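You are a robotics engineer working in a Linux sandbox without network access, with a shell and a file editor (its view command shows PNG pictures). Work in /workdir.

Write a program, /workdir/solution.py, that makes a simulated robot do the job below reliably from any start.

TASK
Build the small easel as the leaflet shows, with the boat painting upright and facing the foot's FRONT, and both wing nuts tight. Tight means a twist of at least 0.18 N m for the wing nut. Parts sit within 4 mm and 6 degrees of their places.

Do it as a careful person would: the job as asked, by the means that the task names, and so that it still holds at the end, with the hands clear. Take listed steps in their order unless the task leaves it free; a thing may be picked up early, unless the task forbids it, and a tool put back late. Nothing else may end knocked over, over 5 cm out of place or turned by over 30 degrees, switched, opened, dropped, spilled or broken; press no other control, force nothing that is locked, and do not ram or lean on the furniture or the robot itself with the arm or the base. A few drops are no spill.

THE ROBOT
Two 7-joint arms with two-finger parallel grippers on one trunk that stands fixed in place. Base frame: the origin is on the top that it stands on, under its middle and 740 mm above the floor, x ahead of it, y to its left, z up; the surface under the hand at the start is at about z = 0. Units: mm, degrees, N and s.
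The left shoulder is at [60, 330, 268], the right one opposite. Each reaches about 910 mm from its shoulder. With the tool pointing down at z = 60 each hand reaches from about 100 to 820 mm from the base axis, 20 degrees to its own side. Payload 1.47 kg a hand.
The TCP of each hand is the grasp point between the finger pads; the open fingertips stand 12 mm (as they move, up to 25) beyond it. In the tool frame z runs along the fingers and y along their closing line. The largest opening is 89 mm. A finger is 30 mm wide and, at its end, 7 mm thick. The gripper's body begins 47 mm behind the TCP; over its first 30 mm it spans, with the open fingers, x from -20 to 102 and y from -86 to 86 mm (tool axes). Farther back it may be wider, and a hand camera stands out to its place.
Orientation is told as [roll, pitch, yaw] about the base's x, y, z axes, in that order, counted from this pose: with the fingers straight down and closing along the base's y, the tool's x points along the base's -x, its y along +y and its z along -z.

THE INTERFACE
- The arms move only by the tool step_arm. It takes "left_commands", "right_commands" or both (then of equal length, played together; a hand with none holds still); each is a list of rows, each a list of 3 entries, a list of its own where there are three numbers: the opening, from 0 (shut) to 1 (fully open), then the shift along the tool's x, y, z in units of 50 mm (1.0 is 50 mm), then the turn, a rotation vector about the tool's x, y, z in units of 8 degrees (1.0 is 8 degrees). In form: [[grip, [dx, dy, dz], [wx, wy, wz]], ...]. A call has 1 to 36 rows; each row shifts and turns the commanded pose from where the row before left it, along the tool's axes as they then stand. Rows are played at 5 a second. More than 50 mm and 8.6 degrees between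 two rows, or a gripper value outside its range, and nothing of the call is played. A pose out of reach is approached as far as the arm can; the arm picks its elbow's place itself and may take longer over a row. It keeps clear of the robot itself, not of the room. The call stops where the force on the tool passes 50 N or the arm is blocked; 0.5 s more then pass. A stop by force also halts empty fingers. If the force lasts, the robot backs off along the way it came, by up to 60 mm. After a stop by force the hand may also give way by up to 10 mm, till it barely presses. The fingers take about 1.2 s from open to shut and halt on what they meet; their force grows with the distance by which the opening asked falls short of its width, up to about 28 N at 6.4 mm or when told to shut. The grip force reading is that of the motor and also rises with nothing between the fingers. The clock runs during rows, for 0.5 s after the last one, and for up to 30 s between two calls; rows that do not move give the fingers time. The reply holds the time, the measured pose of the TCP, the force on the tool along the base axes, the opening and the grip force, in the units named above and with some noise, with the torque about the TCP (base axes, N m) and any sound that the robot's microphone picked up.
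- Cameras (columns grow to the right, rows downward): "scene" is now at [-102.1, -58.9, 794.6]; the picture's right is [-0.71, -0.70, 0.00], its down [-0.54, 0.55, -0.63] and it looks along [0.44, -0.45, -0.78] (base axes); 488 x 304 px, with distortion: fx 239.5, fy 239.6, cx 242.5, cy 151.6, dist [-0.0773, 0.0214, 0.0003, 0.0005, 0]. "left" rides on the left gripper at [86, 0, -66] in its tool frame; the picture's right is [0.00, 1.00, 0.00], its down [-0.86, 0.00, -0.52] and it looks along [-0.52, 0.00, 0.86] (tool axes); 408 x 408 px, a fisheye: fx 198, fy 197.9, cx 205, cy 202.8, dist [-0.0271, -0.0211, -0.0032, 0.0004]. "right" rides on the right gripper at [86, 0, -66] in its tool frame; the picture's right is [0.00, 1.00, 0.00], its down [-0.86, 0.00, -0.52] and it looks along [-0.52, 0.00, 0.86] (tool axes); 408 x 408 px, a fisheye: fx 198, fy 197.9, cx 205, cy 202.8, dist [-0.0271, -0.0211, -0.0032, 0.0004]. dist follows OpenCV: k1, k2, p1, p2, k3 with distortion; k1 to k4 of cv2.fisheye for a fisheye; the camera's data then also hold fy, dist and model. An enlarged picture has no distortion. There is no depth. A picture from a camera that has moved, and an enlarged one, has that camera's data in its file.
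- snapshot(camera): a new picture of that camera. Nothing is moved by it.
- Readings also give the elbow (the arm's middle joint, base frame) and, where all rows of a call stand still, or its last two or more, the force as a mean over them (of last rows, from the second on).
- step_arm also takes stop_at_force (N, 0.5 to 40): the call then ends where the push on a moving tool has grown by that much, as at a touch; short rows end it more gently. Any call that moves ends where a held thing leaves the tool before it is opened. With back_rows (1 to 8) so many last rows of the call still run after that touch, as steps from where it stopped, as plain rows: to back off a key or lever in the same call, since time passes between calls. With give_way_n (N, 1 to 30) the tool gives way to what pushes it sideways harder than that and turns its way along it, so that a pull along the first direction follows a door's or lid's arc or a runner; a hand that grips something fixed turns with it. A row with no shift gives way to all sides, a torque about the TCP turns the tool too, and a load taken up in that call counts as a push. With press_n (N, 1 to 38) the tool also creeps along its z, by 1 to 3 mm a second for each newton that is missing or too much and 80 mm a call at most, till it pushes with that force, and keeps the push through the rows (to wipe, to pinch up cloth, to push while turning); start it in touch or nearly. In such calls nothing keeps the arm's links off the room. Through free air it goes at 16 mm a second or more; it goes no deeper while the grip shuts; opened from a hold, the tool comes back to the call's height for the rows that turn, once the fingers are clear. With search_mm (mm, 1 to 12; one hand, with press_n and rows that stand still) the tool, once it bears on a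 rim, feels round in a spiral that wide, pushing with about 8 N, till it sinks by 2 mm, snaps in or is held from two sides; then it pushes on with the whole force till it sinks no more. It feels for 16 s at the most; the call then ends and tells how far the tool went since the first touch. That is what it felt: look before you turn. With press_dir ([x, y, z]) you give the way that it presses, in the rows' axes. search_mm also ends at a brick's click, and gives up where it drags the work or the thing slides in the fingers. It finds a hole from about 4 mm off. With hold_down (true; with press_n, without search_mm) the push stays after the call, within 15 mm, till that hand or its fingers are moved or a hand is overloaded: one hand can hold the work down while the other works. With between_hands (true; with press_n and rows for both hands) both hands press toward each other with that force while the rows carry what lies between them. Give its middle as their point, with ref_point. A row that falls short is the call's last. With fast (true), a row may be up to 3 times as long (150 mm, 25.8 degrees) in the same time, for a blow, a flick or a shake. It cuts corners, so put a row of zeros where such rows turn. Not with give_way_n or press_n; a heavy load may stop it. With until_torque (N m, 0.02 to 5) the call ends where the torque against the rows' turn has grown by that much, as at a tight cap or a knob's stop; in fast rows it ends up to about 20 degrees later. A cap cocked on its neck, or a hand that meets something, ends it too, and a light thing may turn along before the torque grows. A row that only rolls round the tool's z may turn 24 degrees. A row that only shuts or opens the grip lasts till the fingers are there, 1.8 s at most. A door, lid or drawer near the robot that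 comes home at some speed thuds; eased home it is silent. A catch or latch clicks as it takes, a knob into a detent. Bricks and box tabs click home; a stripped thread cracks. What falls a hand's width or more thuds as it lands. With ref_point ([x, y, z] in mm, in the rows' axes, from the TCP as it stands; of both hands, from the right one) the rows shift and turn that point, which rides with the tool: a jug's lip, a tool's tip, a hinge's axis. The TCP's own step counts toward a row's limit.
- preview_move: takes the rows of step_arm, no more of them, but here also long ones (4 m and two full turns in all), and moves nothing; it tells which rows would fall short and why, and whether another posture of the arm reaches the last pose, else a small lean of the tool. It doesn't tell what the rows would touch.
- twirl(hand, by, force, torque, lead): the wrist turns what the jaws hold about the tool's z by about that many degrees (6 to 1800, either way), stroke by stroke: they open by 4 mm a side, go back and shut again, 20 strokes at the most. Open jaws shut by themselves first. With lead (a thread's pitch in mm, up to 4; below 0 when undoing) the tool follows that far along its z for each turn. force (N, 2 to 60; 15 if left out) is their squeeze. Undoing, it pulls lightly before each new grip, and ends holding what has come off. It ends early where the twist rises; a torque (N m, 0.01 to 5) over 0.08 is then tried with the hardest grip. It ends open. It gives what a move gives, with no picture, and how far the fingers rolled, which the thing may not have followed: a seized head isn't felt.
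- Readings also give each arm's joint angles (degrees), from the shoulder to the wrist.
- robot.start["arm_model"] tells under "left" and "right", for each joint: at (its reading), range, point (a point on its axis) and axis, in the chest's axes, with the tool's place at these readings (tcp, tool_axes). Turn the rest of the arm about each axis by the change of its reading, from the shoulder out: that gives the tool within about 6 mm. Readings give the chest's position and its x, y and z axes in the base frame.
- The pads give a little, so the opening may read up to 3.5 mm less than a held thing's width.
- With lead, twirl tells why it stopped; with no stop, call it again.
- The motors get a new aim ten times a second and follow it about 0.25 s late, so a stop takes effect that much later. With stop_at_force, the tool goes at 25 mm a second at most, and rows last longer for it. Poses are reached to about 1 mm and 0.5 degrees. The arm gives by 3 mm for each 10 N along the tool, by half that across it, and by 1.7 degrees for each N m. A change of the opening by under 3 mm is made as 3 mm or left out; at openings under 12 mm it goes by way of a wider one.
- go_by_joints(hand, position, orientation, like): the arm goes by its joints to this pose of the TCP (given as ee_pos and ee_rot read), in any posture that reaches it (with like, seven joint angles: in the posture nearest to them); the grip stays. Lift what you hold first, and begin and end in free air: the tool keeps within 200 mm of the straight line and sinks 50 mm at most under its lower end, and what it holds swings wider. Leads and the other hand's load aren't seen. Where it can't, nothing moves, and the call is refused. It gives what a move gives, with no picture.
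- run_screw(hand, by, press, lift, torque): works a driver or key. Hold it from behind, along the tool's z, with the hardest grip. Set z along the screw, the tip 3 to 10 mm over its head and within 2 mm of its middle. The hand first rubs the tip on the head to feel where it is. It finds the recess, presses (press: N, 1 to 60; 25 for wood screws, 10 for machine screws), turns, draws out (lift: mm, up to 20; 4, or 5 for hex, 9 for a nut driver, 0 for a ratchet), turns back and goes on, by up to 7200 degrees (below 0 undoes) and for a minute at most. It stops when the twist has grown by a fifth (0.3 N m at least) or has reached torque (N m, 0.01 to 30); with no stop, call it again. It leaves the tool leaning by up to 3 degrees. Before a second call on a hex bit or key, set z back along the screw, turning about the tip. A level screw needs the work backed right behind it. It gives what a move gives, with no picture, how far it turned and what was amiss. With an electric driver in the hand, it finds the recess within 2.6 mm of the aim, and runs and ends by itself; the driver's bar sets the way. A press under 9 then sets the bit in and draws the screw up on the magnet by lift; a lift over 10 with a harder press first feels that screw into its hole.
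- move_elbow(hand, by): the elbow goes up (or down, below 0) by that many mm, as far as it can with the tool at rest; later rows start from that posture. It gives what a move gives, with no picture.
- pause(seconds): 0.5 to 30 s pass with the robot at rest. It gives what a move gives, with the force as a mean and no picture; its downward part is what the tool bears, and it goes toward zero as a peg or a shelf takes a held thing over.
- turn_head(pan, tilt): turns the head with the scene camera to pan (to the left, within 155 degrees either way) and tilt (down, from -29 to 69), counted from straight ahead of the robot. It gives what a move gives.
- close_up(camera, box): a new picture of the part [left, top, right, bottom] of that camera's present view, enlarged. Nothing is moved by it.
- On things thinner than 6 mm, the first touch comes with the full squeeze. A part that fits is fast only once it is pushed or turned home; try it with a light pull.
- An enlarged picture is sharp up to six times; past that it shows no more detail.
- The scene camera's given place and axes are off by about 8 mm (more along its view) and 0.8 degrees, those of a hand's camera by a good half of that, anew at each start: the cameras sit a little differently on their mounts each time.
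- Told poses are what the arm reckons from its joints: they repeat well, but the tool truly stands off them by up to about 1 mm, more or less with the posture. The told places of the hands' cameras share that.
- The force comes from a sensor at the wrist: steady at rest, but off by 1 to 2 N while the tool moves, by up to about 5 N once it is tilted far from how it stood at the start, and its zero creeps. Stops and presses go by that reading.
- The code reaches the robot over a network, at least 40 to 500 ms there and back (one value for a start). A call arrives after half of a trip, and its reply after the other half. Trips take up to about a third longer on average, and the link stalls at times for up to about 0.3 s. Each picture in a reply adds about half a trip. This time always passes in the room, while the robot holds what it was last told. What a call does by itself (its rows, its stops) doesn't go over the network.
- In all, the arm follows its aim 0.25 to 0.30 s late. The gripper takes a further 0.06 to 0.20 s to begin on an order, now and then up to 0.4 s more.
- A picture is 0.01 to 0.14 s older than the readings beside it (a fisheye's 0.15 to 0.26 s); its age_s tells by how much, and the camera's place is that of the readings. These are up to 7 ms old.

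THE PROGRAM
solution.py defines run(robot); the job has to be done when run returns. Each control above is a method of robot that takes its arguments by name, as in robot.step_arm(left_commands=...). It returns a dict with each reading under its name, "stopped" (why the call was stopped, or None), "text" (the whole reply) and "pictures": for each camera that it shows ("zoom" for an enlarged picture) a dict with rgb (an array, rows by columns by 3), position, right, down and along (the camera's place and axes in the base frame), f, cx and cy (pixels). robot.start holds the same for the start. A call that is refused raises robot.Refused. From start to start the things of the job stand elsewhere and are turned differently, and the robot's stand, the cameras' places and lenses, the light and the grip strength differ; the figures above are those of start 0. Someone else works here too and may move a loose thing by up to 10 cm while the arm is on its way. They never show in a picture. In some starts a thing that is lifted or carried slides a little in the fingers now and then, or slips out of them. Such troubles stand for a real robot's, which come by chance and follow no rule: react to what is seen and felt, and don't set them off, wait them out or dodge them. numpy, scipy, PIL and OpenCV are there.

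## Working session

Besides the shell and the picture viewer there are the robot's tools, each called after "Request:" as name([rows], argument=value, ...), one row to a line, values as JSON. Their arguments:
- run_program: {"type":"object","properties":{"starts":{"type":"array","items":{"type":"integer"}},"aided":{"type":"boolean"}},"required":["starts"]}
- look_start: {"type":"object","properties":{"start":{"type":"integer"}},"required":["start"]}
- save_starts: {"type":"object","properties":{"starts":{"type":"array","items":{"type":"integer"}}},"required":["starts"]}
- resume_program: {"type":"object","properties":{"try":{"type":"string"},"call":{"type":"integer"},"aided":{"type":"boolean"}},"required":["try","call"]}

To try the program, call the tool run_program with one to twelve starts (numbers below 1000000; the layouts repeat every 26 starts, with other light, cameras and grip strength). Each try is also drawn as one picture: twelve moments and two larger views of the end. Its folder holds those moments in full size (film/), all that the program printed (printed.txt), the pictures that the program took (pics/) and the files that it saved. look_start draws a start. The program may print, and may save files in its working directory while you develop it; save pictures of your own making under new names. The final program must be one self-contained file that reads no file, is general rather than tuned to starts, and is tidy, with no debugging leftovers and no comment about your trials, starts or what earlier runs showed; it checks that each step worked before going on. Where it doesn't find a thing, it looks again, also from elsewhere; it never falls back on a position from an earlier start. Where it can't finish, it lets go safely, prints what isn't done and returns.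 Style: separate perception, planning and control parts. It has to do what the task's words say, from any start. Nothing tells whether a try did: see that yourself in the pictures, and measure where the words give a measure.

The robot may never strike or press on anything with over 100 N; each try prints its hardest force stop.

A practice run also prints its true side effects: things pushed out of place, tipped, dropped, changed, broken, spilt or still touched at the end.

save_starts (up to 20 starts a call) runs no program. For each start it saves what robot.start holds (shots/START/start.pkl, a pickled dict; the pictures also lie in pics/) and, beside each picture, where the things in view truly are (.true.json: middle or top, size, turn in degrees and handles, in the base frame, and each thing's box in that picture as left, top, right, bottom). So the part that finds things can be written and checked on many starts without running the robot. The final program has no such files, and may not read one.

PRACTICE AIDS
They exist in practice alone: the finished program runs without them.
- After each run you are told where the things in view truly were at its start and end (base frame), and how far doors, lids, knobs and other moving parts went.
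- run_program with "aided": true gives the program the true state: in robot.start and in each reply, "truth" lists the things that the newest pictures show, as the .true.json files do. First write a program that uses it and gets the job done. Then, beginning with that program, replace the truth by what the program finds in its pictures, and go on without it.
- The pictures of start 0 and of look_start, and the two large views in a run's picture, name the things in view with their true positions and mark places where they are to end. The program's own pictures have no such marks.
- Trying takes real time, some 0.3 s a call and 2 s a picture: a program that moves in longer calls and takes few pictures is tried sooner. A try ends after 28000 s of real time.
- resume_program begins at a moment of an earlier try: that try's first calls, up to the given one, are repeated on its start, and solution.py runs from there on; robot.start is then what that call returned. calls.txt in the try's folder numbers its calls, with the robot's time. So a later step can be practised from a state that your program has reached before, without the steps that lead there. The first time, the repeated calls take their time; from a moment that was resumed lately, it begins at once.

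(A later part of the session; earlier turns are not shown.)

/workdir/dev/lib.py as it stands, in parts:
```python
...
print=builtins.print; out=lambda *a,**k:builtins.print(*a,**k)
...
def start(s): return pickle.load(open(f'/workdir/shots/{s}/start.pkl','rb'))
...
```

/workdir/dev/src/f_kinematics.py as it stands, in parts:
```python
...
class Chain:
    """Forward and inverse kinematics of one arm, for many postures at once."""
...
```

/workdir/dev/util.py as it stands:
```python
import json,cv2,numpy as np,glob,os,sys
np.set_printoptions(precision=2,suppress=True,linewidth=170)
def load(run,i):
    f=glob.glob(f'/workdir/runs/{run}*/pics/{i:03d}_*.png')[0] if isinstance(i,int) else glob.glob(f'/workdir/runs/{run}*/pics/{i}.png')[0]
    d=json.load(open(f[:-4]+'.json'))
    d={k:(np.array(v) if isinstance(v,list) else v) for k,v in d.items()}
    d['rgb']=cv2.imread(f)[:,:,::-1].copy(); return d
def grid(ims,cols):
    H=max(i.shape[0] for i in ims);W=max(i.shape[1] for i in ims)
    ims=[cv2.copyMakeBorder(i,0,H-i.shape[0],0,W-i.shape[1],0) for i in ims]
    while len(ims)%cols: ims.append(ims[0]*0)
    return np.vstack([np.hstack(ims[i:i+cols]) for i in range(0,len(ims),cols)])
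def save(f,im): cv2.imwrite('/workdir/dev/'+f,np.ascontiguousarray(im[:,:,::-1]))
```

```bash
cd /workdir && tail -n 75 runs/044_start40/log.txt | cut -c1-260
```

```text
[495] tighten [-4.  -0.3  9.5] [0.   0.08 0.12] 85.4 4.0
[497] tighten [-4.  -0.2  9.1] [-0.04  0.09  0.12] 87.9 4.0
[499] tighten [-3.8 -0.3  9.3] [-0.02  0.12  0.13] 90.3 4.0
[501] tighten [-3.8 -0.2  9.1] [-0.04  0.1   0.14] 92.7 4.0
[503] tighten [-5.1 -0.6  9.7] [-0.16  0.    0.17] 95.4 4.0
[505] tighten [-4.4 -0.6  9.5] [0.01 0.07 0.19] 97.8 4.0
[507] tighten [-4.6 -0.2  9.7] [-0.04  0.09  0.21] 100.0 4.0
[509] tighten [-5.1 -0.7  9.9] [-0.08  0.1   0.23] 102.7 4.0
[511] tighten [-4.3 -0.3  9.7] [-0.04  0.1   0.25] 105.1 4.4
[513] tighten [-4.8 -0.3  9.6] [-0.01  0.08  0.28] 107.5 4.4
[515] tighten [-4.9  0.2  9.8] [-0.04  0.07  0.31] 110.0 4.4
[517] tighten [-4.2 -0.3  9.6] [0.03 0.11 0.35] 112.3 4.4
[523] sight#54 wing nut sup 0.98 n 292 [ 0.12  0.11 -0.09 -0.    0.01  1.34]
[523] confirm True 0.18 1.34
[523] plan wing nut 0.0 1.1 26 [ 52.  28.   0. 103.   0.  49.  41.] [  9.  22.   0.  76.  -0.  82. -99.]
[530] sight#55 wing nut sup 0.95 n 293 [ 0.5   0.54 -0.06 -0.    0.    0.17]
[536] sight#56 wing nut sup 1.00 n 153 [-0.   -0.56 -0.08  0.    0.01 -0.14]
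[538] closed 4.0 [-0.3  0.5 -0.6] [ 0.29 -1.05  0.13 -0.1   0.01 -0.09]
[548] socket#57 upright sup 1.00 n 98 [ 0.99 -1.68 -0.34  0.04  0.03  0.01]
    [(0.98, 0.673, [0.3, 0.5, 0.0]), (0.98, 0.719, [-0.0, 1.0, -0.4]), (0.98, 0.719, [-0.1, 1.1, -0.4])]
[550] SLID#58 wing nut sup 0.98 n 67 [-0.02  0.41  1.    0.01 -0.36 -0.01]
[555] down [ 0.05  0.6  -0.58  0.29 -0.16  0.05] [-0.2  0.6  3.7] [0.02 0.05 0.01] False
    [(0.98, 0.694, [0.0, -0.1, 0.1]), (0.98, 0.697, [0.1, -0.3, 0.6]), (0.98, 0.738, [0.3, -0.5, 0.7])]
[556] hold#59 wing nut sup 0.98 n 64 [ 0.02 -0.1  -0.09  0.03  0.06 -0.23]
[557] stroke 2.8 [-0.7  0.5  3.1] [-0.04  0.01  0.03] 75.8 None
[561] stroke 0.6 [-0.6  0.5  4.2] [0.09 0.07 0.04] 76.4 None
Setback: the wing nut is not between the fingers.
[564] SETBACK the wing nut is not between the fingers None [ 638.6 -241.1  267.8] 16.8
Setback: the hand was stopped: stopped in row 1 (right hand): the force on the tool changed by as much as was asked; the commanded pose now lies on the row's line, as far along as the tool got.
[567] SETBACK the hand was stopped: stopped in row 1 (right hand): the force on the tool changed by as much as was asked; the commanded pose now lies on the row's line, as far along as the tool got stopped in row 1 (right hand): the force on the tool changed b
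doubtful foot 0.91
[587] plan dipper cup 1.0 1.53 59 [ 13.  -4.   0. 147. -43.  47. -55.] [ 19. -10.   0. 152. -54.  30. -82.]
[594] sight#60 dipper cup sup 0.84 n 270 [ 0.86  0.51 -0.15 -0.01 -0.    0.2 ]
[600] sight#61 dipper cup sup 0.96 n 147 [-0.03 -0.51  0.02 -0.    0.02  0.24]
[602] closed 36.4 [ 0.   0.3 -0.3] [ 0.35  0.16 -0.39  0.4   0.11  0.39]
[611] socket#62 ledge sup 0.98 n 242 [-0.91 -0.77 -0.12  0.01  0.02  0.2 ]
    [(0.73, 0.684, [-0.1, 0.2, 0.1]), (0.71, 0.687, [-0.2, 0.2, 0.1]), (0.81, 0.654, [-3.0, 0.9, -0.4])]
[613] hold#63 dipper cup sup 0.73 n 118 [-0.11  0.52  0.22  0.02  0.07 -0.01]
[618] down [ 0.07 -0.05 -0.24 -0.1  -0.17 -0.01] [-0.5  0.3 -0.4] [-0.06 -0.13 -0.02] True
    [(0.71, 0.703, [-0.2, -0.7, 0.3]), (0.73, 0.726, [0.0, -0.7, 0.5]), (0.74, 0.732, [0.1, -0.8, 0.5])]
[619] hold#64 dipper cup sup 0.71 n 114 [-0.18  0.11 -0.66  0.11  0.27 -0.  ]
[624] sight#65 dipper cup sup 0.79 n 212 [ 0.52 -0.32 -0.    0.01  0.01 -0.14]
[624] confirm True 0.6 0.14
[624] move foot True 2.37 [ 22.  38.   0.  88. -22.  61. -63.]
[632] sight#66 foot sup 0.92 n 652 [-0.39 -0.23  0.26  0.04 -0.01 -0.24]
[636] touch 17.58 [-1.   0.8 -0.2]
Setback: the fingers met something over the foot.
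[636] SETBACK the fingers met something over the foot stopped in row 2 (right hand): the force on the tool changed by as much as was asked; the commanded pose now lies on the row's line, as far along as the tool got [ 639.3 -174.7   49.6] 54.8
[651] move foot True 2.37 [ 25.  15.   0. 123. -25.  51. -54.]
[659] sight#67 foot sup 0.87 n 613 [ 0.42 -0.03 -0.02  0.    0.02  0.2 ]
[663] touch 18.1 [-1.6  1.   0.8]
Setback: the fingers met something over the foot.
[663] SETBACK the fingers met something over the foot stopped in row 2 (right hand): the force on the tool changed by as much as was asked; the commanded pose now lies on the row's line, as far along as the tool got [ 500.8 -191.6   50.1] 53.6
[677] move foot True 2.82 [ 22.  38.   0.  88. -22.  62. -63.]
[686] sight#68 foot sup 0.89 n 679 [-0.18 -0.07  0.14  0.03 -0.02 -0.14]
[690] touch 17.46 [-1.3  1.   0.3]
Setback: the fingers met something over the foot.
[690] SETBACK the fingers met something over the foot stopped in row 2 (right hand): the force on the tool changed by as much as was asked; the commanded pose now lies on the row's line, as far along as the tool got [ 639.6 -174.6   49.6] 54.0
[705] move foot True 2.82 [ 25.  15.   0. 123. -25.  51. -55.]
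[713] sight#69 foot sup 0.87 n 623 [0.19 0.55 0.03 0.   0.01 0.15]
[717] touch 17.33 [-1.7  2.3  1.5]
Setback: the fingers met something over the foot.
[717] SETBACK the fingers met something over the foot stopped in row 2 (right hand): the force on the tool changed by as much as was asked; the commanded pose now lies on the row's line, as far along as the tool got [ 499.5 -190.1   49.5] 54.0
[731] move foot True 3.12 [ 27.  44.   0.  80. -34.  73. -54.]
[739] sight#70 foot sup 0.91 n 687 [ 0.14  0.14 -0.    0.02 -0.   -0.05]
resync 1.04 0.11
[745] touch 13.39 [-0.8  0.9  0.1]
Setback: the fingers met something over the foot.
[745] SETBACK the fingers met something over the foot stopped in row 2 (right hand): the force on the tool changed by as much as was asked; the commanded pose now lies on the row's line, as far along as the tool got [ 639.3 -166.3   46.3] 54.0
[760] move foot True 3.12 [ 32.  21.   0. 116. -35.  64. -43.]
[767] sight#71 foot sup 0.88 n 668 [ 0.    0.02 -0.17 -0.01  0.03  0.15]
[771] touch 13.96 [-1.3  1.2  0.2]
Setback: the fingers met something over the foot.
[771] SETBACK the fingers met something over the foot stopped in row 2 (right hand): the force on the tool changed by as much as was asked; the commanded pose now lies on the row's line, as far along as the tool got [ 499.  -183.1   46.7] 54.0
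Not done: the dipper cup is not fitted; a wing nut is not tight
```

```bash
cd /workdir && grep -n "wing nut\|stroke\|down\|closed" runs/044_start40/log.txt | sed -n '14,60p' | cut -c1-200; echo; grep -n "wing nut\|stroke\|down\|closed\|SETB" runs/044_start41/log.txt | sed -n '16,90p' | cut -c1-200; ls runs/044_start40 | head -100 | tr '\n' ' '; sed -n 545,568p runs/044_start40/calls.txt | cut -c1-250
```

```text
87:[387] closed 24.0 [0.3 0.1 0.1] [ 0.02 -0.5   0.23 -0.1   0.16 -0.04]
92:[405] down [ 0.26  0.27 -0.25 -0.11  0.09  0.08] [ 0.5  0.1 -0.3] [ 0.02 -0.01  0.01] True
97:[411] plan wing nut 0.0 0.97 26 [ 52.  17.   0. 119.  -0.  44.   4.] [  9.  -6.   0. 112.  -0.  75. -99.]
98:[418] sight#49 wing nut sup 0.95 n 294 [ 0.66  0.58 -0.06 -0.    0.   -0.04]
99:[424] sight#50 wing nut sup 1.00 n 152 [-0.09 -0.5  -0.01 -0.01  0.01 -0.18]
100:[426] closed 4.0 [ 0.6  0.2 -0.8] [ 0.82 -0.7   0.39  0.01  0.21 -0.15]
103:[438] hold#52 wing nut sup 0.94 n 62 [-0.05  0.69  0.03  0.02  0.1   0.09]
104:[442] down [ 0.31 -0.25  0.41  0.12 -0.1  -0.04] [ 0.4  0.4 -0.3] [-0.01  0.01  0.01] True
106:[443] hold#53 wing nut sup 0.97 n 79 [ 0.05 -0.58  0.17  0.02  0.06 -0.07]
107:[444] stroke -1.76 [ 0.3 -0.2  2.3] [-0.03  0.03  0.03] 80.1 None
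108:[448] stroke -1.46 [ 0.8 -0.3  2.5] [-0.05  0.07  0.03] 80.1 None
109:[452] stroke -1.36 [0.5 0.1 3. ] [-0.04  0.05  0.03] 80.3 None
110:[456] stroke -2.36 [0.3 0.  2.5] [-0.07  0.02  0.04] 80.3 None
111:[460] stroke -3.16 [ 0.1 -0.2  2.9] [-0.07  0.02  0.04] 80.6 None
112:[464] stroke -3.06 [0.1 0.1 2.6] [-0.08  0.01  0.04] 80.3 None
113:[468] stroke -4.26 [0.2 0.2 2.7] [-0.05  0.09  0.04] 80.3 None
114:[472] stroke -4.76 [ 0.5 -0.2  3. ] [-0.12  0.01  0.05] 80.6 None
115:[476] stroke -4.76 [ 0.  -0.4  2.9] [-0.08  0.09  0.04] 80.7 None
116:[480] stroke -5.26 [0.2 0.  3.1] [-0.01  0.1   0.03] 80.5 None
117:[484] stroke -6.36 [ 0.4 -0.2  3. ] [-0.01  0.02  0.03] 80.9 None
118:[488] stroke -5.66 [ 0.   0.2 -0.1] [-0.02  0.   -0.01] 78.3 stopped in row 23 (right hand): the torque grew by the amount asked; the commanded pose is now the measured one
133:[523] sight#54 wing nut sup 0.98 n 292 [ 0.12  0.11 -0.09 -0.    0.01  1.34]
135:[523] plan wing nut 0.0 1.1 26 [ 52.  28.   0. 103.   0.  49.  41.] [  9.  22.   0.  76.  -0.  82. -99.]
136:[530] sight#55 wing nut sup 0.95 n 293 [ 0.5   0.54 -0.06 -0.    0.    0.17]
137:[536] sight#56 wing nut sup 1.00 n 153 [-0.   -0.56 -0.08  0.    0.01 -0.14]
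138:[538] closed 4.0 [-0.3  0.5 -0.6] [ 0.29 -1.05  0.13 -0.1   0.01 -0.09]
141:[550] SLID#58 wing nut sup 0.98 n 67 [-0.02  0.41  1.    0.01 -0.36 -0.01]
142:[555] down [ 0.05  0.6  -0.58  0.29 -0.16  0.05] [-0.2  0.6  3.7] [0.02 0.05 0.01] False
144:[556] hold#59 wing nut sup 0.98 n 64 [ 0.02 -0.1  -0.09  0.03  0.06 -0.23]
145:[557] stroke 2.8 [-0.7  0.5  3.1] [-0.04  0.01  0.03] 75.8 None
146:[561] stroke 0.6 [-0.6  0.5  4.2] [0.09 0.07 0.04] 76.4 None
147:Setback: the wing nut is not between the fingers.
148:[564] SETBACK the wing nut is not between the fingers None [ 638.6 -241.1  267.8] 16.8
155:[602] closed 36.4 [ 0.   0.3 -0.3] [ 0.35  0.16 -0.39  0.4   0.11  0.39]
159:[618] down [ 0.07 -0.05 -0.24 -0.1  -0.17 -0.01] [-0.5  0.3 -0.4] [-0.06 -0.13 -0.02] True
195:Not done: the dipper cup is not fitted; a wing nut is not tight

101:[423] plan wing nut 0.0 0.38 26 [ 49.  19.   0. 116.  -0.  45.  12.] [ -4.  -3.   0. 108.   0.  75. -91.]
102:[430] sight#52 wing nut sup 0.96 n 297 [-0.18 -0.2  -0.05 -0.    0.    0.26]
104:[438] sight#53 wing nut sup 1.00 n 151 [-0.    0.02 -0.09 -0.01  0.01 -0.07]
105:[440] closed 4.0 [-0.9  0.   2.9] [-0.34 -0.41  0.52  0.01  0.01  0.  ]
108:[453] hold#55 wing nut sup 0.98 n 78 [-0.25 -0.01 -0.22 -0.01  0.02 -0.05]
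109:[458] down [ 0.08  0.36  0.08 -0.31 -0.02  0.03] [-0.6  0.1  0.7] [-0.07 -0.13  0.  ] True
111:[459] SLID#56 wing nut sup 0.98 n 59 [-0.26  0.27  0.88  0.03  0.19  0.04]
112:[460] stroke -0.98 [-1.   0.5  2.8] [-0.02 -0.11  0.03] 90.2 None
113:[464] stroke -1.38 [-1.1 -0.2  3.3] [-0.03 -0.11  0.04] 90.0 None
114:[468] stroke -1.58 [-0.8 -0.7  3. ] [ 0.08 -0.07  0.04] 90.1 None
115:[472] stroke -2.18 [-1.   0.2  3. ] [-0.06 -0.08  0.03] 90.0 None
116:[476] stroke -2.08 [-0.8 -0.2  3.1] [-0.01 -0.07  0.04] 90.2 None
117:[480] stroke -2.98 [-1.1  0.   3.1] [-0.04 -0.11  0.03] 90.6 None
118:[484] stroke -3.28 [-1.5  0.1  2.9] [-0.14 -0.1   0.03] 90.6 None
119:[488] stroke -4.88 [-1.4  0.   2.9] [-0.06 -0.15  0.04] 90.5 None
120:[492] stroke -4.38 [-1.   0.2  2.9] [-0.07 -0.09  0.03] 90.6 None
121:[496] stroke -4.58 [-1.4  0.2  2.7] [-0.04 -0.16  0.03] 90.6 None
122:[500] stroke -5.98 [-0.9  0.6  3.5] [-0.08 -0.11  0.04] 90.8 None
123:[504] stroke -5.58 [-0.8  0.5  1.1] [-0.07 -0.12 -0.03] 88.0 stopped in row 23 (right hand): the torque grew by the amount asked; the commanded pose is now the measured one
138:[539] sight#57 wing nut sup 0.87 n 243 [-0.76  0.7  -0.   -0.    0.    1.51]
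140:[539] move wing nut False 3.16 [ 46.  23.   0. 110.  11.  63.  26.]
141:[546] sight#58 wing nut sup 0.89 n 334 [-0.7  -0.21 -0.09  0.   -0.01 -0.85]
142:[552] sight#59 wing nut sup 0.99 n 190 [-0.52 -0.11 -0.28 -0.   -0.01 -0.03]
143:[554] closed 38.1 [-1.1  1.1  1.7] [ 0.34 -0.25 -0.45 -0.09 -0.01  0.01]
145:[556] SETBACK the arm was stopped on its way: stopped (right hand): the held thing left the tool; the commanded pose is now the measured one stopped (right hand): the held thing left the tool; the
146:doubtful wing nut 0.0
148:[587] move wing nut False 2.5 [ 14.   8.   0. 133.  -0.  38. -83.]
149:[594] sight#60 wing nut sup 0.73 n 267 [ 0.67 -0.05 -0.1  -0.01  0.   -4.37]
150:[600] sight#61 wing nut sup 0.63 n 125 [-0.03 -0.43 -0.09 -0.01 -0.   -0.17]
151:[602] closed 15.6 [-1.1  0.8  6.5] [ 0.85  1.7  -2.7  -0.1   0.21 -0.23]
152:Setback: the wing nut is not between the fingers.
153:[602] SETBACK the wing nut is not between the fingers None [ 491.4 -220.8   29.1] 15.6
154:doubtful wing nut 0.12
155:[628] plan wing nut 0.0 0.81 26 [ 18.   9.   0. 131.   0.  40. -49.] [   7.   18.    0.   82.    0.   80. -100.]
156:[635] sight#62 wing nut sup 0.94 n 288 [-0.44  0.31 -0.06 -0.   -0.   -0.02]
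157:[641] sight#63 wing nut sup 1.00 n 151 [-0.38 -0.39  0.01 -0.01  0.   -0.16]
158:[643] closed 4.0 [-0.9  0.3  0.8] [ 0.38  0.14  0.31 -0.1   0.01 -0.27]
161:[656] SLID#65 wing nut sup 1.00 n 71 [-0.04  0.15  1.95  0.03 -0.45 -0.15]
162:[661] down [-0.43 -0.68 -0.11 -0.08  0.06  0.13] [-2.1 -0.6  6.5] [ 0.04 -0.12  0.01] False
164:[662] hold#66 wing nut sup 1.00 n 64 [-0.19  0.02 -0.16  0.02  0.03 -0.16]
165:[663] stroke 4.27 [-1.2  0.7  3.2] [-0.03 -0.13  0.02] 76.8 None
166:[667] stroke 1.67 [-1.4  1.2  1.9] [ 0.06 -0.18  0.04] 77.3 None
167:Setback: the wing nut is not between the fingers.
168:[670] SETBACK the wing nut is not between the fingers None [ 623.6 -257.1  269.9] 16.7
170:[673] SETBACK the hand was stopped: stopped in row 1 (right hand): the force on the tool changed by as much as was asked; the commanded pose now lies on the row's line, as far along as the tool go
175:[709] closed 34.1 [-1.6 -0.6  1.4] [ 0.29  0.4  -0.18  0.15  0.19  0.4 ]
179:[724] down [0.02 0.51 0.42 0.02 0.22 0.12] [-2.  -0.8  0.8] [ 0.12 -0.23  0.14] True
187:[745] closed 36.7 [-1.   1.4  2.2] [ 0.97 -0.2   0.03 -1.37 -0.22 -2.39]
191:[765] down [ 0.52 -0.71  0.2  -0.12 -0.16 -0.09] [-0.5  0.7  0.5] [-0.07 -0.07 -0.06] True
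204:final wing nut 6 0.82 889 [  -0.3    1.1   -5.     0.1   -0.2 -172.8]
207:final wing nut 6 0.81 887 [  -0.3    0.6   -0.5    0.6   -0.2 -120.1]
208:Not done: a wing nut is not tight
calls.txt ck.pkl film film.png log.txt n001_sight.jpg n001_sight.pkl n002_sight.jpg n002_sight.pkl n003_hold.jpg n003_hold.pkl n004_sight.jpg n004_sight.pkl n005_sight.jpg n005_sight.pkl n006_socket.jpg n006_socket.pkl n007_hold.jpg n007_hold.pkl n008_hold.jpg n008_hold.pkl n009_sight.jpg n009_sight.pkl n010_sight.jpg n010_sight.pkl n011_sight.jpg n011_sight.pkl n012_socket.jpg n012_socket.pkl n013_hold.jpg n013_hold.pkl n014_hold.jpg n014_hold.pkl n015_sight.jpg n015_sight.pkl n016_sight.jpg n016_sight.pkl n017_sight.jpg n017_sight.pkl n018_socket.jpg n018_socket.pkl n019_hold.jpg n019_hold.pkl n020_hold.jpg n020_hold.pkl n021_sight.jpg n021_sight.pkl n022_sight.jpg n022_sight.pkl n023_sight.jpg n023_sight.pkl n024_socket.jpg n024_socket.pkl n025_socket.jpg n025_socket.pkl n026_hold.jpg n026_hold.pkl n027_hold.jpg n027_hold.pkl n028_sight.jpg n028_sight.pkl n029_sight.jpg n029_sight.pkl n030_sight.jpg n030_sight.pkl n031_socket.jpg n031_socket.pkl n032_SLID.jpg n032_SLID.pkl n033_hold.jpg n033_hold.pkl n034_sight.jpg n034_sight.pkl n035_sight.jpg n035_sight.pkl n036_sight.jpg n036_sight.pkl n037_socket.jpg n037_socket.pkl n038_socket.jpg n038_socket.pkl n039_hold.jpg n039_hold.pkl n040_hold.jpg n040_hold.pkl n041_sight.jpg n041_sight.pkl n042_sight.jpg n042_sight.pkl n043_sight.jpg n043_sight.pkl n044_socket.jpg n044_socket.pkl n045_socket.jpg n045_socket.pkl n046_hold.jpg n046_hold.pkl n047_SLID.jpg n047_SLID.pkl n048_sight.jpg 545 733.4 s step_arm
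546 734.4 s pause
547 734.5 s close_up
548 735.7 s step_arm
549 736.9 s pause
550 736.9 s close_up
551 737.8 s step_arm
552 738.8 s step_arm
553 739.9 s pause
554 741.0 s step_arm
555 742.1 s pause
556 742.2 s close_up
557 749.9 s step_arm
558 751.5 s step_arm
559 754.0 s step_arm
560 755.8 s step_arm
561 763.4 s step_arm
562 765.4 s step_arm
563 768.0 s step_arm
564 769.4 s step_arm
565 770.5 s pause
566 771.3 s step_arm
567 772.4 s step_arm
568 773.5 s pause
```

```bash
cd /workdir/dev && cat src/d_vision.py src/e_search.py
```

```text
# ======================================================================================
# Perception, part 1: pictures, and fitting shapes to their edges
# ======================================================================================

class View:
    """A picture with its camera. `mount` is how the camera truly sits against its told pose."""

    def __init__(self, picture, mount=None, blockers=()):
        self.picture = picture
        self.rgb = picture['rgb']
        self.told = pose(picture['position'], np.c_[picture['right'], picture['down'], picture['along']])
        self.mount = np.eye(4) if mount is None else mount
        self.blockers = list(blockers)
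        self.size = np.array(self.rgb.shape[1::-1])
        self.smooth = cv2.GaussianBlur(self.rgb.astype(np.float32), (0, 0), 0.7)

    @property
    def camera(self):
        return self.told @ self.mount

    def pixels(self, local):
        """Where points, given in the camera's frame, lie in the picture."""
        p = self.picture
        x, y, z = np.moveaxis(local, -1, 0)
        if p.get('model') == 'fisheye':
            r = np.hypot(x, y) + 1e-9
            t = np.minimum(np.arctan2(r, z), 1.3)
            gain = t * np.polyval(np.r_[p['dist'][::-1], 1], t * t) / r
        else:
            gain = 1 / np.maximum(z, 1e-3)
            if 'dist' in p:
                r2 = np.minimum((x * x + y * y) * gain * gain, 2.5)
                gain = gain * (1 + p['dist'][0] * r2 + p['dist'][1] * r2 * r2)
        return np.stack([p['f'] * x * gain + p['cx'], p.get('fy', p['f']) * y * gain + p['cy']], -1)

    def project(self, points):
        return self.pixels(apply(inverse(self.camera), points))

    def within(self, pixels, border=3):
        inside = ((pixels > border) & (pixels < self.size - 1 - border)).all(-1)
        if self.picture.get('model') == 'fisheye':
            inside &= np.linalg.norm(pixels - self.size / 2, axis=-1) < self.size[0] / 2 - 6 - border
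        return inside

    def clear(self, points, things=()):
        """Which points are hidden neither by the gripper nor by the (shape, pose) pairs."""
        seen = np.ones(len(points), bool)
        for shape, T in self.blockers + list(things):
            back = inverse(T)
            seen[seen] = ~shape.hides(apply(back, points[seen]), apply(back, self.camera[:3, 3]))
        return seen

    def sample(self, pixels):
        flat = np.clip(pixels, -9, 9999).astype(np.float32).reshape(len(pixels), -1, 2)
        values = cv2.remap(self.smooth, flat[..., 0], flat[..., 1], cv2.INTER_LINEAR, borderMode=cv2.BORDER_REPLICATE)
        return values.reshape(pixels.shape[:-1] + (3,))


def tones(rgb):
    """Lightness, red against blue, and green against both, on a scale that the exposure does not change."""
    return np.log(rgb + 12) @ np.array([[1 / 3, 1, -0.5], [1 / 3, 0, 1], [1 / 3, -1, -0.5]], np.float32)


def warmth(tone):
    """From 0 to 1, how much a colour is that of wood or brass and not that of the grey table."""
    return np.clip((tone[..., 1] - 0.24) / 0.24, 0, 1)


class EdgeScan:
    """The edges of a shape that a view should show, with the picture's contrast across each."""

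    STEPS = 2

    def __init__(self, view, shape, T, pivot, reach, others=()):
        edges = shape.edges
        to_camera = inverse(view.camera) @ T
        eye = inverse(to_camera)[:3, 3]
        sight = unit(eye - edges[:, :3])
        first, second = np.sum(edges[:, 6:9] * sight, 1), np.sum(edges[:, 9:12] * sight, 1)
        kind = edges[:, 12]
        outline = (first * second < 0) & (kind != Shape.GROOVE)
        keep = np.where(outline, (np.maximum(first, second) > 0.06) | (kind == Shape.ROUND),
                        (np.minimum(first, second) > 0) & (kind != Shape.ROUND))
        keep &= np.abs(np.sum(edges[:, 3:6] * sight, 1)) < 0.97
        local = apply(to_camera, edges[:, :3])
        keep &= (local[:, 2] > 5) & view.within(view.pixels(local))
        keep[keep] = ~shape.hides(edges[keep, :3], eye)
        keep[keep] = view.clear(apply(T, edges[keep, :3]), others)
        self.view, self.count = view, int(keep.sum())
        if not self.count:
            return
        edges, local, self.outline = edges[keep], local[keep], outline[keep]
        self.points, self.pixels = edges[:, :3], view.pixels(local)
        slope = np.stack([view.pixels(local + 0.01 * axis) - self.pixels for axis in np.eye(3)], -1) / 0.01
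        along = unit(np.einsum('nij,nj->ni', slope, edges[:, 3:6] @ to_camera[:3, :3].T))
        normals = np.c_[-along[:, 1], along[:, 0]]
        across = np.einsum('ni,nij->nj', normals, slope)
        outward = np.sum(across * ((edges[:, 6:9] + edges[:, 9:12]) @ to_camera[:3, :3].T), 1)
        flip = np.where(outward < 0, -1.0, 1.0)[:, None]
        self.normals, self.scale = normals * flip, np.linalg.norm(across, axis=1)
        across = unit(across * flip) @ (inverse(pivot) @ view.camera)[:3, :3].T
        self.jacobian = np.c_[across, np.radians(np.cross(apply(inverse(pivot) @ T, self.points), across))]
        self._read(along, int(np.clip(np.ceil(reach * np.median(self.scale)), 3, 70)))
        self.warm = edges[:, 13] > 0
        sides = np.where(self.outline[:, None], self.inner, np.minimum(self.inner, self.outer))
        self.contrast *= np.where(self.warm[:, None], 0.15 + 0.85 * sides, 1)

    def _read(self, along, half):
        k = self.STEPS
        offsets = np.arange(-(half + 2) * k, (half + 2) * k + 1) / k
        lines = self.pixels[:, None] + offsets[:, None] * self.normals[:, None]
        colours = sum(self.view.sample(lines + side * along[:, None]) for side in (-1.5, 0, 1.5)) / 3
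        profile = tones(colours)
        self.steepness = np.linalg.norm(colours[:, 3 * k:-k] - colours[:, k:-3 * k], axis=2)
        self.offsets = offsets[2 * k:-2 * k]
        self.inner, self.outer = warmth(profile[:, :-4 * k]), warmth(profile[:, 4 * k:])
        change = profile[:, 3 * k:-k] - profile[:, k:-3 * k]
        self.contrast = np.linalg.norm(change, axis=2) * self.view.within(lines[:, 2 * k:-2 * k], 1)

    def votes(self, twists, blur):
        """How well the picture bears out each small motion of the shape."""
        merit = np.clip((self.contrast - 0.02) / 0.16, 0, 1)
        merit += 0.7 * (self.outline & self.warm)[:, None] * np.clip(self.inner - self.outer, 0, 1)
        width = max(blur * np.median(self.scale) * self.STEPS, 1)
        merit = cv2.dilate(merit.astype(np.float32), np.ones((1, int(width) | 1), np.uint8))
        merit = cv2.GaussianBlur(merit, (int(4 * width) | 1, 1), 0.7 * width)
        merit[:, [0, -1]] = 0
        moved = (twists @ (self.jacobian * self.scale[:, None] * self.STEPS).T).round().astype(int)
        columns = np.clip(moved + merit.shape[1] // 2, 0, merit.shape[1] - 1)
        return merit[np.arange(self.count), columns].sum(1)

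    def nearest(self, spread):
        """For each point the likeliest edge: how many mm off it lies, and how far to trust it."""
        c = self.contrast
        peak = np.zeros_like(c, bool)
        peak[:, 1:-1] = (c[:, 1:-1] >= c[:, :-2]) & (c[:, 1:-1] > c[:, 2:])
        width = np.maximum(spread * self.scale, 1.2)[:, None]
        merit = peak * np.clip(c - 0.02, 0, 0.25) * np.exp(-0.5 * (self.offsets / width) ** 2)
        rows, best = np.arange(self.count), np.clip(merit.argmax(1), 2, c.shape[1] - 3)
        trust = np.clip((c[rows, best] - 0.025) / 0.07, 0, 1) * (merit.max(1) > 1e-4)
        best += np.argmax([self.steepness[rows, best + d] for d in (-1, 0, 1)], 0) - 1
        before, at, after = (self.steepness[rows, best + d] for d in (-1, 0, 1))
        fine = np.clip(0.5 * (before - after) / np.minimum(before - 2 * at + after, -1e-9), -1, 1)
        return (self.offsets[best] + fine / self.STEPS) / self.scale, trust


@dataclass
class Fit:
    """A fitted pose; `support` is the share of the outline in view that the pictures bear out, `merit` how sharply."""

    pose: np.ndarray
    support: float = 0.0
    merit: float = 0.0
    points: int = 0
    information: np.ndarray = None


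def fit_shape(shape, guess, views, spread, pivot=None, others=()):
    """Fit a shape's pose to the views.

    `spread` tells how far off the guess may be: three shifts and three turns in the axes of
    `pivot`, which is by default the shape's middle with the base's axes.
    """
    pivot = pose(apply(guess, shape.middle)) if pivot is None else pivot
    spread = np.asarray(spread, float)
    size = np.linalg.norm(apply(inverse(pivot) @ guess, shape.corners), axis=1).max()
    sway = np.hypot(spread[:3].max(), np.radians(spread[3:].max()) * size * 0.7)
    twist = np.zeros(6)
    chance = np.random.default_rng(0)

    def scans(reach):
        moved = pivot @ twist_pose(twist)
        found = [EdgeScan(view, shape, moved @ inverse(pivot) @ guess, pose(moved[:3, 3], pivot[:3, :3]), reach, others)
                 for view in views]
        return [scan for scan in found if scan.count]

    share = 1.0
    while sway * share > 0.5:
        trials = chance.normal(size=(700, 6)) * spread * share
        trials[0] = 0
        found = scans(3 * sway * share)
        if not found:
            return Fit(guess)
        votes = sum(scan.votes(trials, 0.22 * sway * share) for scan in found) / sum(scan.count for scan in found)
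        twist += trials[np.argmax(votes - 0.003 * np.sum(((twist + trials) / spread) ** 2, 1))]
        share *= 0.45
    for width in (1.2, 0.8, 0.6, 0.45, 0.45):
        found = scans(2.5 * width)
        if not found:
            return Fit(guess)
        misses, trust = np.concatenate([scan.nearest(width) for scan in found], 1)
        scale, outline, jacobian = (np.concatenate([getattr(scan, name) for scan in found])
                                    for name in ('scale', 'outline', 'jacobian'))
        noise = np.hypot(0.5, 0.9 / scale)
        weight = trust / (1 + (misses / np.maximum(width, 0.8 / scale)) ** 2) ** 2 / noise ** 2 * min(1, 100 / len(scale))
        # Blur makes a whole outline look wider or narrower, which must not be taken for distance.
        swell = 0.4 * outline / scale
        shared = weight * swell / np.sqrt(1 + weight @ swell ** 2)
        weighted = jacobian.T * weight - np.outer(jacobian.T @ shared, shared)
        information = weighted @ jacobian
        twist += np.linalg.solve(information + np.diag(spread ** -2), weighted @ misses - twist / spread ** 2)
    agrees = (np.abs(misses) < np.maximum(0.7, 1.2 / scale)) & (trust > 0.2)
    return Fit(pivot @ twist_pose(twist) @ inverse(pivot) @ guess,
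               agrees[outline].sum() / max(outline.sum(), 12), np.mean(trust / (1 + (2 * misses / noise) ** 2)),
               int(agrees.sum()), information)


def calibrate(shape, guess, groups):
    """How the hand's camera sits on its mount, from groups of views of one thing; and the thing's pose."""
    pivot = pose(apply(guess, shape.middle))
    arm_error = np.diag([0.3] * 3 + [0.1] * 3) ** 2
    state = np.zeros(12)

    def unpack(values):
        return twist_pose(values[:6]), pivot @ twist_pose(values[6:]) @ inverse(pivot) @ guess

    def misses(values):
        mount, T = unpack(values)
        parts = [values[:6] / [4, 4, 4, 0.6, 0.6, 0.6], [(T[2, 3] / 0.7)], T[2, :2] / 0.003]
        for view, fit, weight in fits:
            seen = view.camera @ inverse(view.told @ mount) @ T
            parts.append(weight @ pose_twist(inverse(pivot) @ seen @ inverse(fit.pose) @ pivot))
        return np.concatenate(parts)

    for spread in ([7, 7, 5, 0.6, 0.6, 2], [2, 2, 2, 0.5, 0.5, 0.5], [0.9, 0.9, 0.9, 0.3, 0.3, 0.3]):
        mount, T = unpack(state)
        fits = []
        for views in groups:
            for view in views:
                view.mount = mount
            fit = fit_shape(shape, T, views, spread, pivot)
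            if fit.support > 0.55:
                doubt = np.linalg.inv(fit.information + 1e-3 * np.eye(6)) + arm_error
                fits.append((views[0], fit, np.linalg.cholesky(np.linalg.inv(doubt)).T))
        state = least_squares(misses, state, loss='soft_l1').x
    print('calib', len(fits), state.round(2), np.abs(misses(state)[9:]).reshape(-1, 6).max(1).round(1), [round(f.support, 2) for _, f, _ in fits])  # DEV
    return unpack(state) if len(fits) >= 3 else None


# ======================================================================================
# Perception, part 2: finding the things on the table
# ======================================================================================

def disc(radius):
    return cv2.getStructuringElement(cv2.MORPH_ELLIPSE, (2 * radius + 1, 2 * radius + 1))


def light_cue(tone):
    return tone[..., 0]


def ink_cue(tone):
    """How much darker than the paper round it a pixel is."""
    light = light_cue(tone)
    return np.clip((cv2.morphologyEx(light, cv2.MORPH_CLOSE, np.ones((31, 31), np.uint8)) - light - 0.1) / 0.4, 0, 1)


def grey_edge_cue(tone):
    """How much the lightness changes at a pixel that is away from all colour."""
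    spread = cv2.morphologyEx(light_cue(tone), cv2.MORPH_GRADIENT, np.ones((3, 3), np.uint8))
    return np.clip((spread - 0.06) / 0.16, 0, 1) * (1 - cv2.dilate(warmth(tone), np.ones((5, 5), np.uint8)))


@dataclass
class Pattern:
    """Points, in levels of equal height, where a cue should be strong (weight above 0) or absent (below 0)."""

    cue: callable
    points: np.ndarray
    weights: np.ndarray

    @classmethod
    def of(cls, cue, present, absent):
        return cls(cue, np.vstack([present, absent]),
                   np.r_[np.full(len(present), 1 / len(present)), np.full(len(absent), -1 / len(absent))])


@functools.lru_cache(maxsize=None)
def pattern(kind, rest):
    """How a thing that lies in this way shows on the table map: by its outline or, the leaflet, by its drawings."""
    if kind is LEAFLET:
        points = np.array([(x, 0, z) for x in range(-200, 201, 3) for z in LEAFLET_LINES])
        inked = np.array([any(left <= x <= right for left, right in LEAFLET_LINES[z]) for x, _, z in points])
        return Pattern.of(ink_cue, apply(BOARD, points[inked]), apply(BOARD, points[~inked]))
    covered = np.zeros((340, 340), np.uint8)
    for solid in kind.shape.solids:
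        cv2.fillConvexPoly(covered, cv2.convexHull(np.int32(apply(kind.resting(170, 170, 0, rest), solid)[:, 1::-1].round())), 1)
    away = cv2.distanceTransform(1 - covered, cv2.DIST_L2, 3)
    cue, height, near, far = (grey_edge_cue, 24, 12, 26) if kind is CUP else (warmth, 12, 4, 11)
    present, absent = (np.c_[np.argwhere(cells) - 170, np.full(cells.sum(), height)] for cells in (covered > 0, (away > near) & (away < far)))
    return Pattern.of(cue, present, absent)


@dataclass(eq=False)
class Guess:
    """Where a thing may lie, and how well the table map bears that out."""

    kind: Kind
    rest: int
    x: float
    y: float
    yaw: float
    score: float
    height: float = 0.0

    def thing(self, turned=0.0):
        if self.kind is LEAFLET:
            return Thing(LEAFLET, shift(self.x, self.y) @ turn(Z, self.yaw), ROUGH)
        return Thing(self.kind, shift(z=self.height) @ self.kind.resting(self.x, self.y, self.yaw + turned, self.rest), ROUGH)

    def boxes(self):
        return self.kind.shape.boxes.at(self.thing().pose)

    def overlaps(self, boxes):
        return self.boxes.gaps(boxes).min() < -6


class TableMap:
    """What several views show of a part of the table, laid out as if seen from straight above."""

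    CELL = 3.0

    def __init__(self, views, area, screens=()):
        self.views, self.screens = views, screens
        self.grid = np.stack(np.meshgrid(*(np.arange(*span, self.CELL) for span in area[:2]), 0.0, indexing='ij'), -1)[:, :, 0]
        self.cues, self.layers = {}, {}

    def layer(self, cue, height):
        """A cue's mean over the views on a level plane; steep views count most, and screened ones not at all."""
        if cue not in self.cues:
            self.cues[cue] = [cue(tones(view.smooth)) for view in self.views]
        if (cue, height) not in self.layers:
            points = self.grid + Z * height
            few = points[::4, ::4]
            total, weights = np.zeros((2, *points.shape[:2]))
            for view, picture in zip(self.views, self.cues[cue]):
                pixels = view.project(points).astype(np.float32)
                weight = view.clear(few.reshape(-1, 3), self.screens).reshape(few.shape[:2])
                weight = cv2.erode(weight.astype(np.float32), np.ones((5, 5))) * unit(view.camera[:3, 3] - few)[..., 2] ** 4
                weight = cv2.resize(weight, points.shape[1::-1]) * view.within(pixels)
                total += weight * cv2.remap(picture, pixels, None, cv2.INTER_LINEAR)
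                weights += weight
            self.layers[cue, height] = (total / (weights + 1e-4)).astype(np.float32)
        return self.layers[cue, height]

    def table(self):
        """The cells within the outline of the largest light patch, which is the table's top, and those well inside it."""
        light = self.layer(light_cue, 0)
        patches = cv2.morphologyEx(np.uint8(light > np.percentile(light, 93) - 0.27), cv2.MORPH_OPEN, np.ones((5, 5), np.uint8))
        _, labels, sizes, _ = cv2.connectedComponentsWithStats(patches)
        top = np.uint8(labels == 1 + sizes[1:, cv2.CC_STAT_AREA].argmax())
        outline = cv2.dilate(cv2.fillConvexPoly(0 * top, cv2.convexHull(cv2.findNonZero(top)), 1), disc(4))
        return outline, cv2.erode(cv2.dilate(top, disc(20)), disc(24)) | cv2.erode(outline, disc(30))

    def matches(self, marks, yaw):
        """How well the pattern, turned by this angle, fits at each cell."""
        points = apply(turn(Z, yaw), marks.points)
        cells = np.round(points[:, :2] / self.CELL).astype(int)
        half = np.abs(cells).max(0)
        score = 0
        for height in np.unique(marks.points[:, 2]):
            level = marks.points[:, 2] == height
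            kernel = np.zeros(2 * half + 1, np.float32)
            np.add.at(kernel, tuple((cells[level] + half).T), marks.weights[level])
            score = score + cv2.filter2D(self.layer(marks.cue, height), -1, kernel, borderType=cv2.BORDER_CONSTANT)
        return score

    def guesses(self, kind, least, yaws=None):
        """Where a thing of this kind may lie, the likeliest first."""
        size = np.ptp(kind.shape.corners, axis=0).max()
        if yaws is None:
            yaws = np.arange(0, 360 / len(kind.twins), np.clip(900 / size, 4, 30))
        outline, inland = self.table
        plausible = outline if size > 150 else outline * (0.4 + 0.6 * inland)
        found = []
        for rest in range(len(kind.rests)):
            scores = np.array([self.matches(pattern(kind, rest), yaw) for yaw in yaws])
            best = scores.max(0) * plausible
            for cell in np.argwhere((best > least) & (best == cv2.dilate(best, disc(5)))):
                found.append(Guess(kind, rest, *self.grid[(*cell,)][:2], yaws[scores[(slice(None), *cell)].argmax()], best[(*cell,)]))
        return sorted(found, key=lambda guess: -guess.score)


def in_holder(T):
    return shift(z=8) @ T


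def measure(thing, views, scene, spread, yaw_spread=None):
    """Fit a thing that stands on something level; `spread` is how far off it may be."""
    size = np.linalg.norm(np.ptp(thing.kind.shape.corners, axis=0))
    others = scene.around(thing) + ([(PAINTING.shape, in_holder(thing.pose))] if thing.kind is HOLDER else [])
    rise = 0.6 * spread if thing.doubt >= ROUGH else 0.5
    spreads = [spread, spread, rise, 0.15, 0.15, yaw_spread or 100 * spread / size]
    return fit_shape(thing.kind.shape, thing.pose, views, spreads, others=others)


def picture_faces_front(T, views, scene):
    """Whether the painting's blue side is the one that this pose takes for its front; None if neither is in sight."""
    blues = []
    for side in (-1, 1):
        points = apply(T, list(itertools.product(range(-60, 61, 15), [side * 8.5], range(30, 101, 10))))
        blue = [0.0]
        for view in views:
            pixels = view.project(points)
            seen = view.within(pixels) & (unit(view.camera[:3, 3] - points) @ T[:3, 1] * side > 0.2)
            seen[seen] = view.clear(points[seen], [pair for pair in scene.around() if pair[0] is not PAINTING.shape])
            if seen.sum() > 20:
                blue.append(np.mean(tones(view.sample(pixels[seen]))[:, 1] < -0.2))
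        blues.append(max(blue))
    return blues[0] > blues[1] if abs(blues[0] - blues[1]) > 0.3 else None


def leaflet_near(thing, views):
    """The leaflet's pose, measured anew round this one; None if the views do not bear it out."""
    x, y, yaw = *thing.pose[:2, 3], bearing(thing.pose[:3, 0])
    found = TableMap(views, box(x - 300, x + 300, y - 300, y + 300, 0, 0)).guesses(LEAFLET, 0.42, yaw + np.arange(-6, 7))
    return found[0].thing().pose if found else None


def recognise(rivals, views, scene):
    """Of the guesses for one spot, the thing that close views bear out best; or None."""
    best, highest = None, 0
    if rivals[0].kind is NUT:
        rivals = [replace(rivals[0], rest=rest) for rest in range(len(NUT.rests))]
    for guess in rivals:
        for turned in range(0, 360, 45 if guess.kind is NUT else 180):
            thing = guess.thing(turned)
            fit = measure(thing, views, scene, 8, 18 if guess.kind is NUT else None)
            merit = fit.merit + 0.5 * guess.score - 0.08 * (guess.rest > 0)
            if fit.support > (0.7 if guess.kind in WOODEN else 0.55) and merit > highest:
                best, highest = replace(thing, pose=fit.pose), merit
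    print('   recognise', [(g.kind.name, g.rest, round(float(g.score), 2)) for g in rivals][:3], '-> none') if best is None else None  # DEV
    return best
```

```bash
cd /workdir/dev && cat src/f_kinematics.py tplan.py; python - <<'E'
from lib import *
ch=Chain(start(0),'right'); print(ch.__dict__.keys()); print([j['range'] for j in start(0)['arm_model']['right']['joints']] if 'joints' in start(0)['arm_model']['right'] else start(0)['arm_model']['right'])
E
```

```text
# ======================================================================================
# Planning, part 1: the arm's kinematics
# ======================================================================================

class Chain:
    """Forward and inverse kinematics of one arm, for many postures at once."""

    def __init__(self, readings, hand):
        model = readings['arm_model'][hand]
        chest = pose(readings['chest position'], np.array(readings['chest axes']).T)
        self.reference = np.array(model['at'], float)
        self.limits = np.array(model['range'], float)
        self.points = apply(chest, model['point'])
        self.axes = unit(np.array(model['axis']) @ chest[:3, :3].T)
        tool_axes = Rotation.from_matrix(np.array(model['tool_axes']).T).as_matrix()
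        self.tool = chest @ pose(model['tcp'], tool_axes)
        self.skew = np.array([np.cross(np.eye(3), axis) for axis in self.axes])
        self.shoulder = self.points[1]
        self.side = np.sign(self.axes[0, 2])

    def forward(self, postures):
        """The tool's poses, and each joint's place and axis."""
        angles = np.radians(np.atleast_2d(postures) - self.reference)
        count = len(angles)
        R, t = np.tile(np.eye(3), (count, 1, 1)), np.zeros((count, 3))
        places, axes = np.empty((2, count, 7, 3))
        for k, (point, skew) in enumerate(zip(self.points, self.skew)):
            places[:, k], axes[:, k] = R @ point + t, R @ self.axes[k]
            a = angles[:, k, None, None]
            R = R @ (np.eye(3) + np.sin(a) * skew + (1 - np.cos(a)) * (skew @ skew))
            t = places[:, k] - R @ point
        tools = np.tile(np.eye(4), (count, 1, 1))
        tools[:, :3, :3], tools[:, :3, 3] = R @ self.tool[:3, :3], R @ self.tool[:3, 3] + t
        return tools, places, axes

    def solve(self, goals, seeds, rounds=40):
        """Postures near the seeds that reach the goals, the third joint kept; and which ones do."""
        q = np.atleast_2d(seeds).astype(float)
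        goals = np.broadcast_to(goals, (len(q), 4, 4))
        error = np.zeros((len(q), 6))
        busy = np.arange(len(q))
        for _ in range(rounds):
            tools, places, axes = self.forward(q[busy])
            twist = Rotation.from_matrix(goals[busy, :3, :3] @ tools[:, :3, :3].transpose(0, 2, 1)).as_rotvec()
            error[busy] = np.c_[(goals[busy, :3, 3] - tools[:, :3, 3]) / 300, twist]
            J = np.concatenate([np.cross(axes, tools[:, None, :3, 3] - places) / 300, axes], 2)
            J[:, 2] = 0
            size = np.linalg.norm(error[busy], axis=1)
            damping = (1e-4 + 0.05 * size ** 2)[:, None, None] * np.eye(6)
            step = J @ np.linalg.solve(J.transpose(0, 2, 1) @ J + damping, error[busy, :, None])
            q[busy] += np.degrees(np.clip(step[..., 0], -0.5, 0.5))
            busy = busy[size > 1e-4]
            if not len(busy):
                break
        return q, np.linalg.norm(error, axis=1) < 1e-3

    def links(self, postures):
        """The room that the links take; their housings and struts stand out to one side."""
        _, places, axes = self.forward(postures)
        shoulder, elbow, wrist = places[:, 1], places[:, 3], places[:, 5]
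        upper, fore = (axes[:, k] * np.sign(np.sum(axes[:, k] * way, 1))[:, None]
                       for k, way in ((2, elbow - shoulder), (4, wrist - elbow)))
        inward = axes * self.side
        waist, knee, strut = shoulder + 135 * upper, wrist - 245 * fore, -68 * inward[:, 3]
        links = [(shoulder, shoulder + 75 * inward[:, 1]), (waist, waist - 60 * inward[:, 1]), (waist, shoulder + 250 * upper),
                 (elbow, elbow + strut), (elbow + strut, knee + strut), (knee + strut, knee), (knee, wrist),
                 (wrist - 110 * fore, wrist - 42 * inward[:, 5])]
        return capsules(*(np.concatenate(ends) for ends in zip(*links)), 48)

    def roll_sense(self, posture):
        """1 if the last joint's reading rises as the tool turns about its z, else -1."""
        tools, _, axes = self.forward(posture)
        return np.sign(axes[0, 6] @ tools[0, :3, 2])

    def slack(self, postures):
        """How far each posture is from the nearest joint limit, the elbow's aside."""
        return np.delete(np.minimum(postures - self.limits[:, 0], self.limits[:, 1] - postures), 3, -1).min(-1)

    def seeds(self, goals, swivel=0.0):
        """Rough elbow-up postures for the goals, with the wrist bent either way."""
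        goals = np.reshape(goals, (-1, 4, 4))
        wrists = goals[:, :3, 3] - 247 * goals[:, :3, 2] - self.shoulder
        side = self.side
        q = np.tile([0.0, 10, swivel, 100, 0, 60, 0], (len(goals), 1))
        q[:, 0] = side * np.degrees(np.arctan2(wrists[:, 1], wrists[:, 0])) - swivel
        span = np.clip(np.linalg.norm(wrists, axis=1), 150, 635)
        q[:, 3] = 157 - 2 * np.degrees(np.arcsin(span / 650)) + 46
        q[:, 1] = 100 - np.degrees(np.arcsin(np.clip(wrists[:, 2] / span, -1, 1))) - 0.55 * q[:, 3]
        _, _, axes = self.forward(q)
        forearm, hinge, aim = side * axes[:, 4], axes[:, 5], goals[:, :3, 2]
        q[:, 4] = side * np.degrees(np.arctan2(np.sum(aim * hinge, 1), np.sum(aim * np.cross(hinge, forearm), 1)))
        q[:, 5] = np.degrees(np.arccos(np.clip(np.sum(aim * forearm, 1), -1, 1)))
        other = q.copy()
        other[:, 4] -= 180 * np.where(q[:, 4] > 0, 1, -1)
        other[:, 5] *= -1
        q = np.stack([q, other], 1).reshape(-1, 7)
        left = self.forward(q)[0][:, :3, :3].transpose(0, 2, 1) @ np.repeat(goals[:, :3, :3], 2, 0)
        q[:, 6] = side * np.degrees(np.arctan2(left[:, 1, 0], left[:, 0, 0]))
        return q

    def postures(self, goals, swivel=0.0):
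        """For each goal two postures, and which of them reach it."""
        goals = np.reshape(goals, (-1, 4, 4))
        q, reached = self.solve(np.repeat(goals, 2, 0), self.seeds(goals, swivel))
        return ((q + 180) % 360 - 180).reshape(-1, 2, 7), reached.reshape(-1, 2)
from lib import *
import sys
def one(s):
    t0=time.time()
    scene=Scene(things_of(truth(s))); ch=Chain(start(s),'right'); pl=planner(scene,s)
    for t in scene: t.doubt=5 if t.kind is LEAFLET else 1
    foot=scene.foot; foot.doubt=0.5
    out=f'{s:2d} '; q=np.array([20,0,0,90,0,90,20.])
    def do(tr):
        nonlocal q
        th=tr.thing
        r1=pl.way(q,tr.hover,hand_boxes(tr.opening),pl.obstacles())
        if tr.entry is None:
            d=apart(th.pose,tr.target)[0]; scene.move(th,tr.target); q=ch.solve(raised(tr.target@tr.grasp.tool,55),tr.hover)[0][0]
            return (th.kind.name[:4] if tr.grasp.closes else 'rake')+f'{d:.0f}:{tr.cost:.1f}'+'!'*(r1 is None)
        bulk=hand_boxes(tr.grasp.width)+th.kind.shape.boxes.at(inverse(tr.grasp.tool))
        r2=pl.way(tr.hover,tr.entry,bulk,pl.obstacles([th]))
        th.pose=tr.target
        e=pl.escape(tr.target@tr.grasp.tool,hand_boxes(tr.grasp.width+8),pl.obstacles())
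        q=ch.solve(e,tr.entry)[0][0]
        return f'{th.kind.name[:4]}:{tr.grasp.cost:.0f}/{tr.cost:.1f}'+''.join('!' if r is None else '' for r in(r1,r2))
    def room():
        o=''
        for _ in range(7):
            tr=pl.preparation()
            if tr is None: break
            o+=' ['+do(tr)+']'
        return o
    out+=room()
    for kind in LEAFLET_STEPS:
        tr=pl.next_fitting(kind)
        if tr is None or tr.cost>8: out+=room(); tr=pl.next_fitting(kind)
        if tr is None:
            out+=f' {kind.name[:4]}:FAIL'; th=scene.loose(kind)[0]; th.place=scene.free_places(kind)[0]; th.pose=foot.pose@th.place; continue
        out+=' '+do(tr); tr.thing.place=nearest_place(scene,kind,tr.target); tr.thing.doubt=.5
    return out+f' {time.time()-t0:.0f}s'
if __name__=='__main__':
    import multiprocessing as mp
    with mp.Pool(2) as p:
        for o in p.imap(one,list(map(int,sys.argv[1:])) or range(26)): print(o,flush=True)
dict_keys(['reference', 'limits', 'points', 'axes', 'tool', 'skew', 'shoulder', 'side'])
{'at': [-53.68, -40.43, 28.47, 130.53, 18.04, 86.56, 147.59], 'range': [[-175.0, 175.0], [-116.0, 118.0], [-175.0, 175.0], [-3.0, 181.0], [-175.0, 175.0], [-95.0, 178.0], [-175.0, 175.0]], 'point': [[60.0, -330.0, 0.0], [60.0, -330.0, 0.0], [-52.5, -176.9, 223.1], [-11.6, -190.4, 253.0], [293.8, -355.7, 305.5], [293.8, -355.7, 305.5], [357.8, -396.4, 208.4]], 'axis': [[0.0, 0.0, 1.0], [0.8057, 0.5923, 0.0], [-0.3841, 0.5226, 0.7612], [0.4934, 0.813, -0.3092], [0.8428, -0.5348, -0.0614], [0.5358, 0.8443, -0.0001], [-0.0013, 0.0007, -1.0]], 'slides': [False, False, False, False, False, False, False], 'tcp': [357.6, -396.2, 58.6], 'tool_axes': [[-1.0, -0.0003, 0.0013], [-0.0003, 1.0, 0.0007], [-0.0013, 0.0007, -1.0]]}
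```

```bash
cd /workdir/dev && time python tplan.py 2>&1 | cut -c1-260
```

```text
Still running in the background as job /tmp/bash_jobs.1000/d20b32473774 (pid 6306).
```

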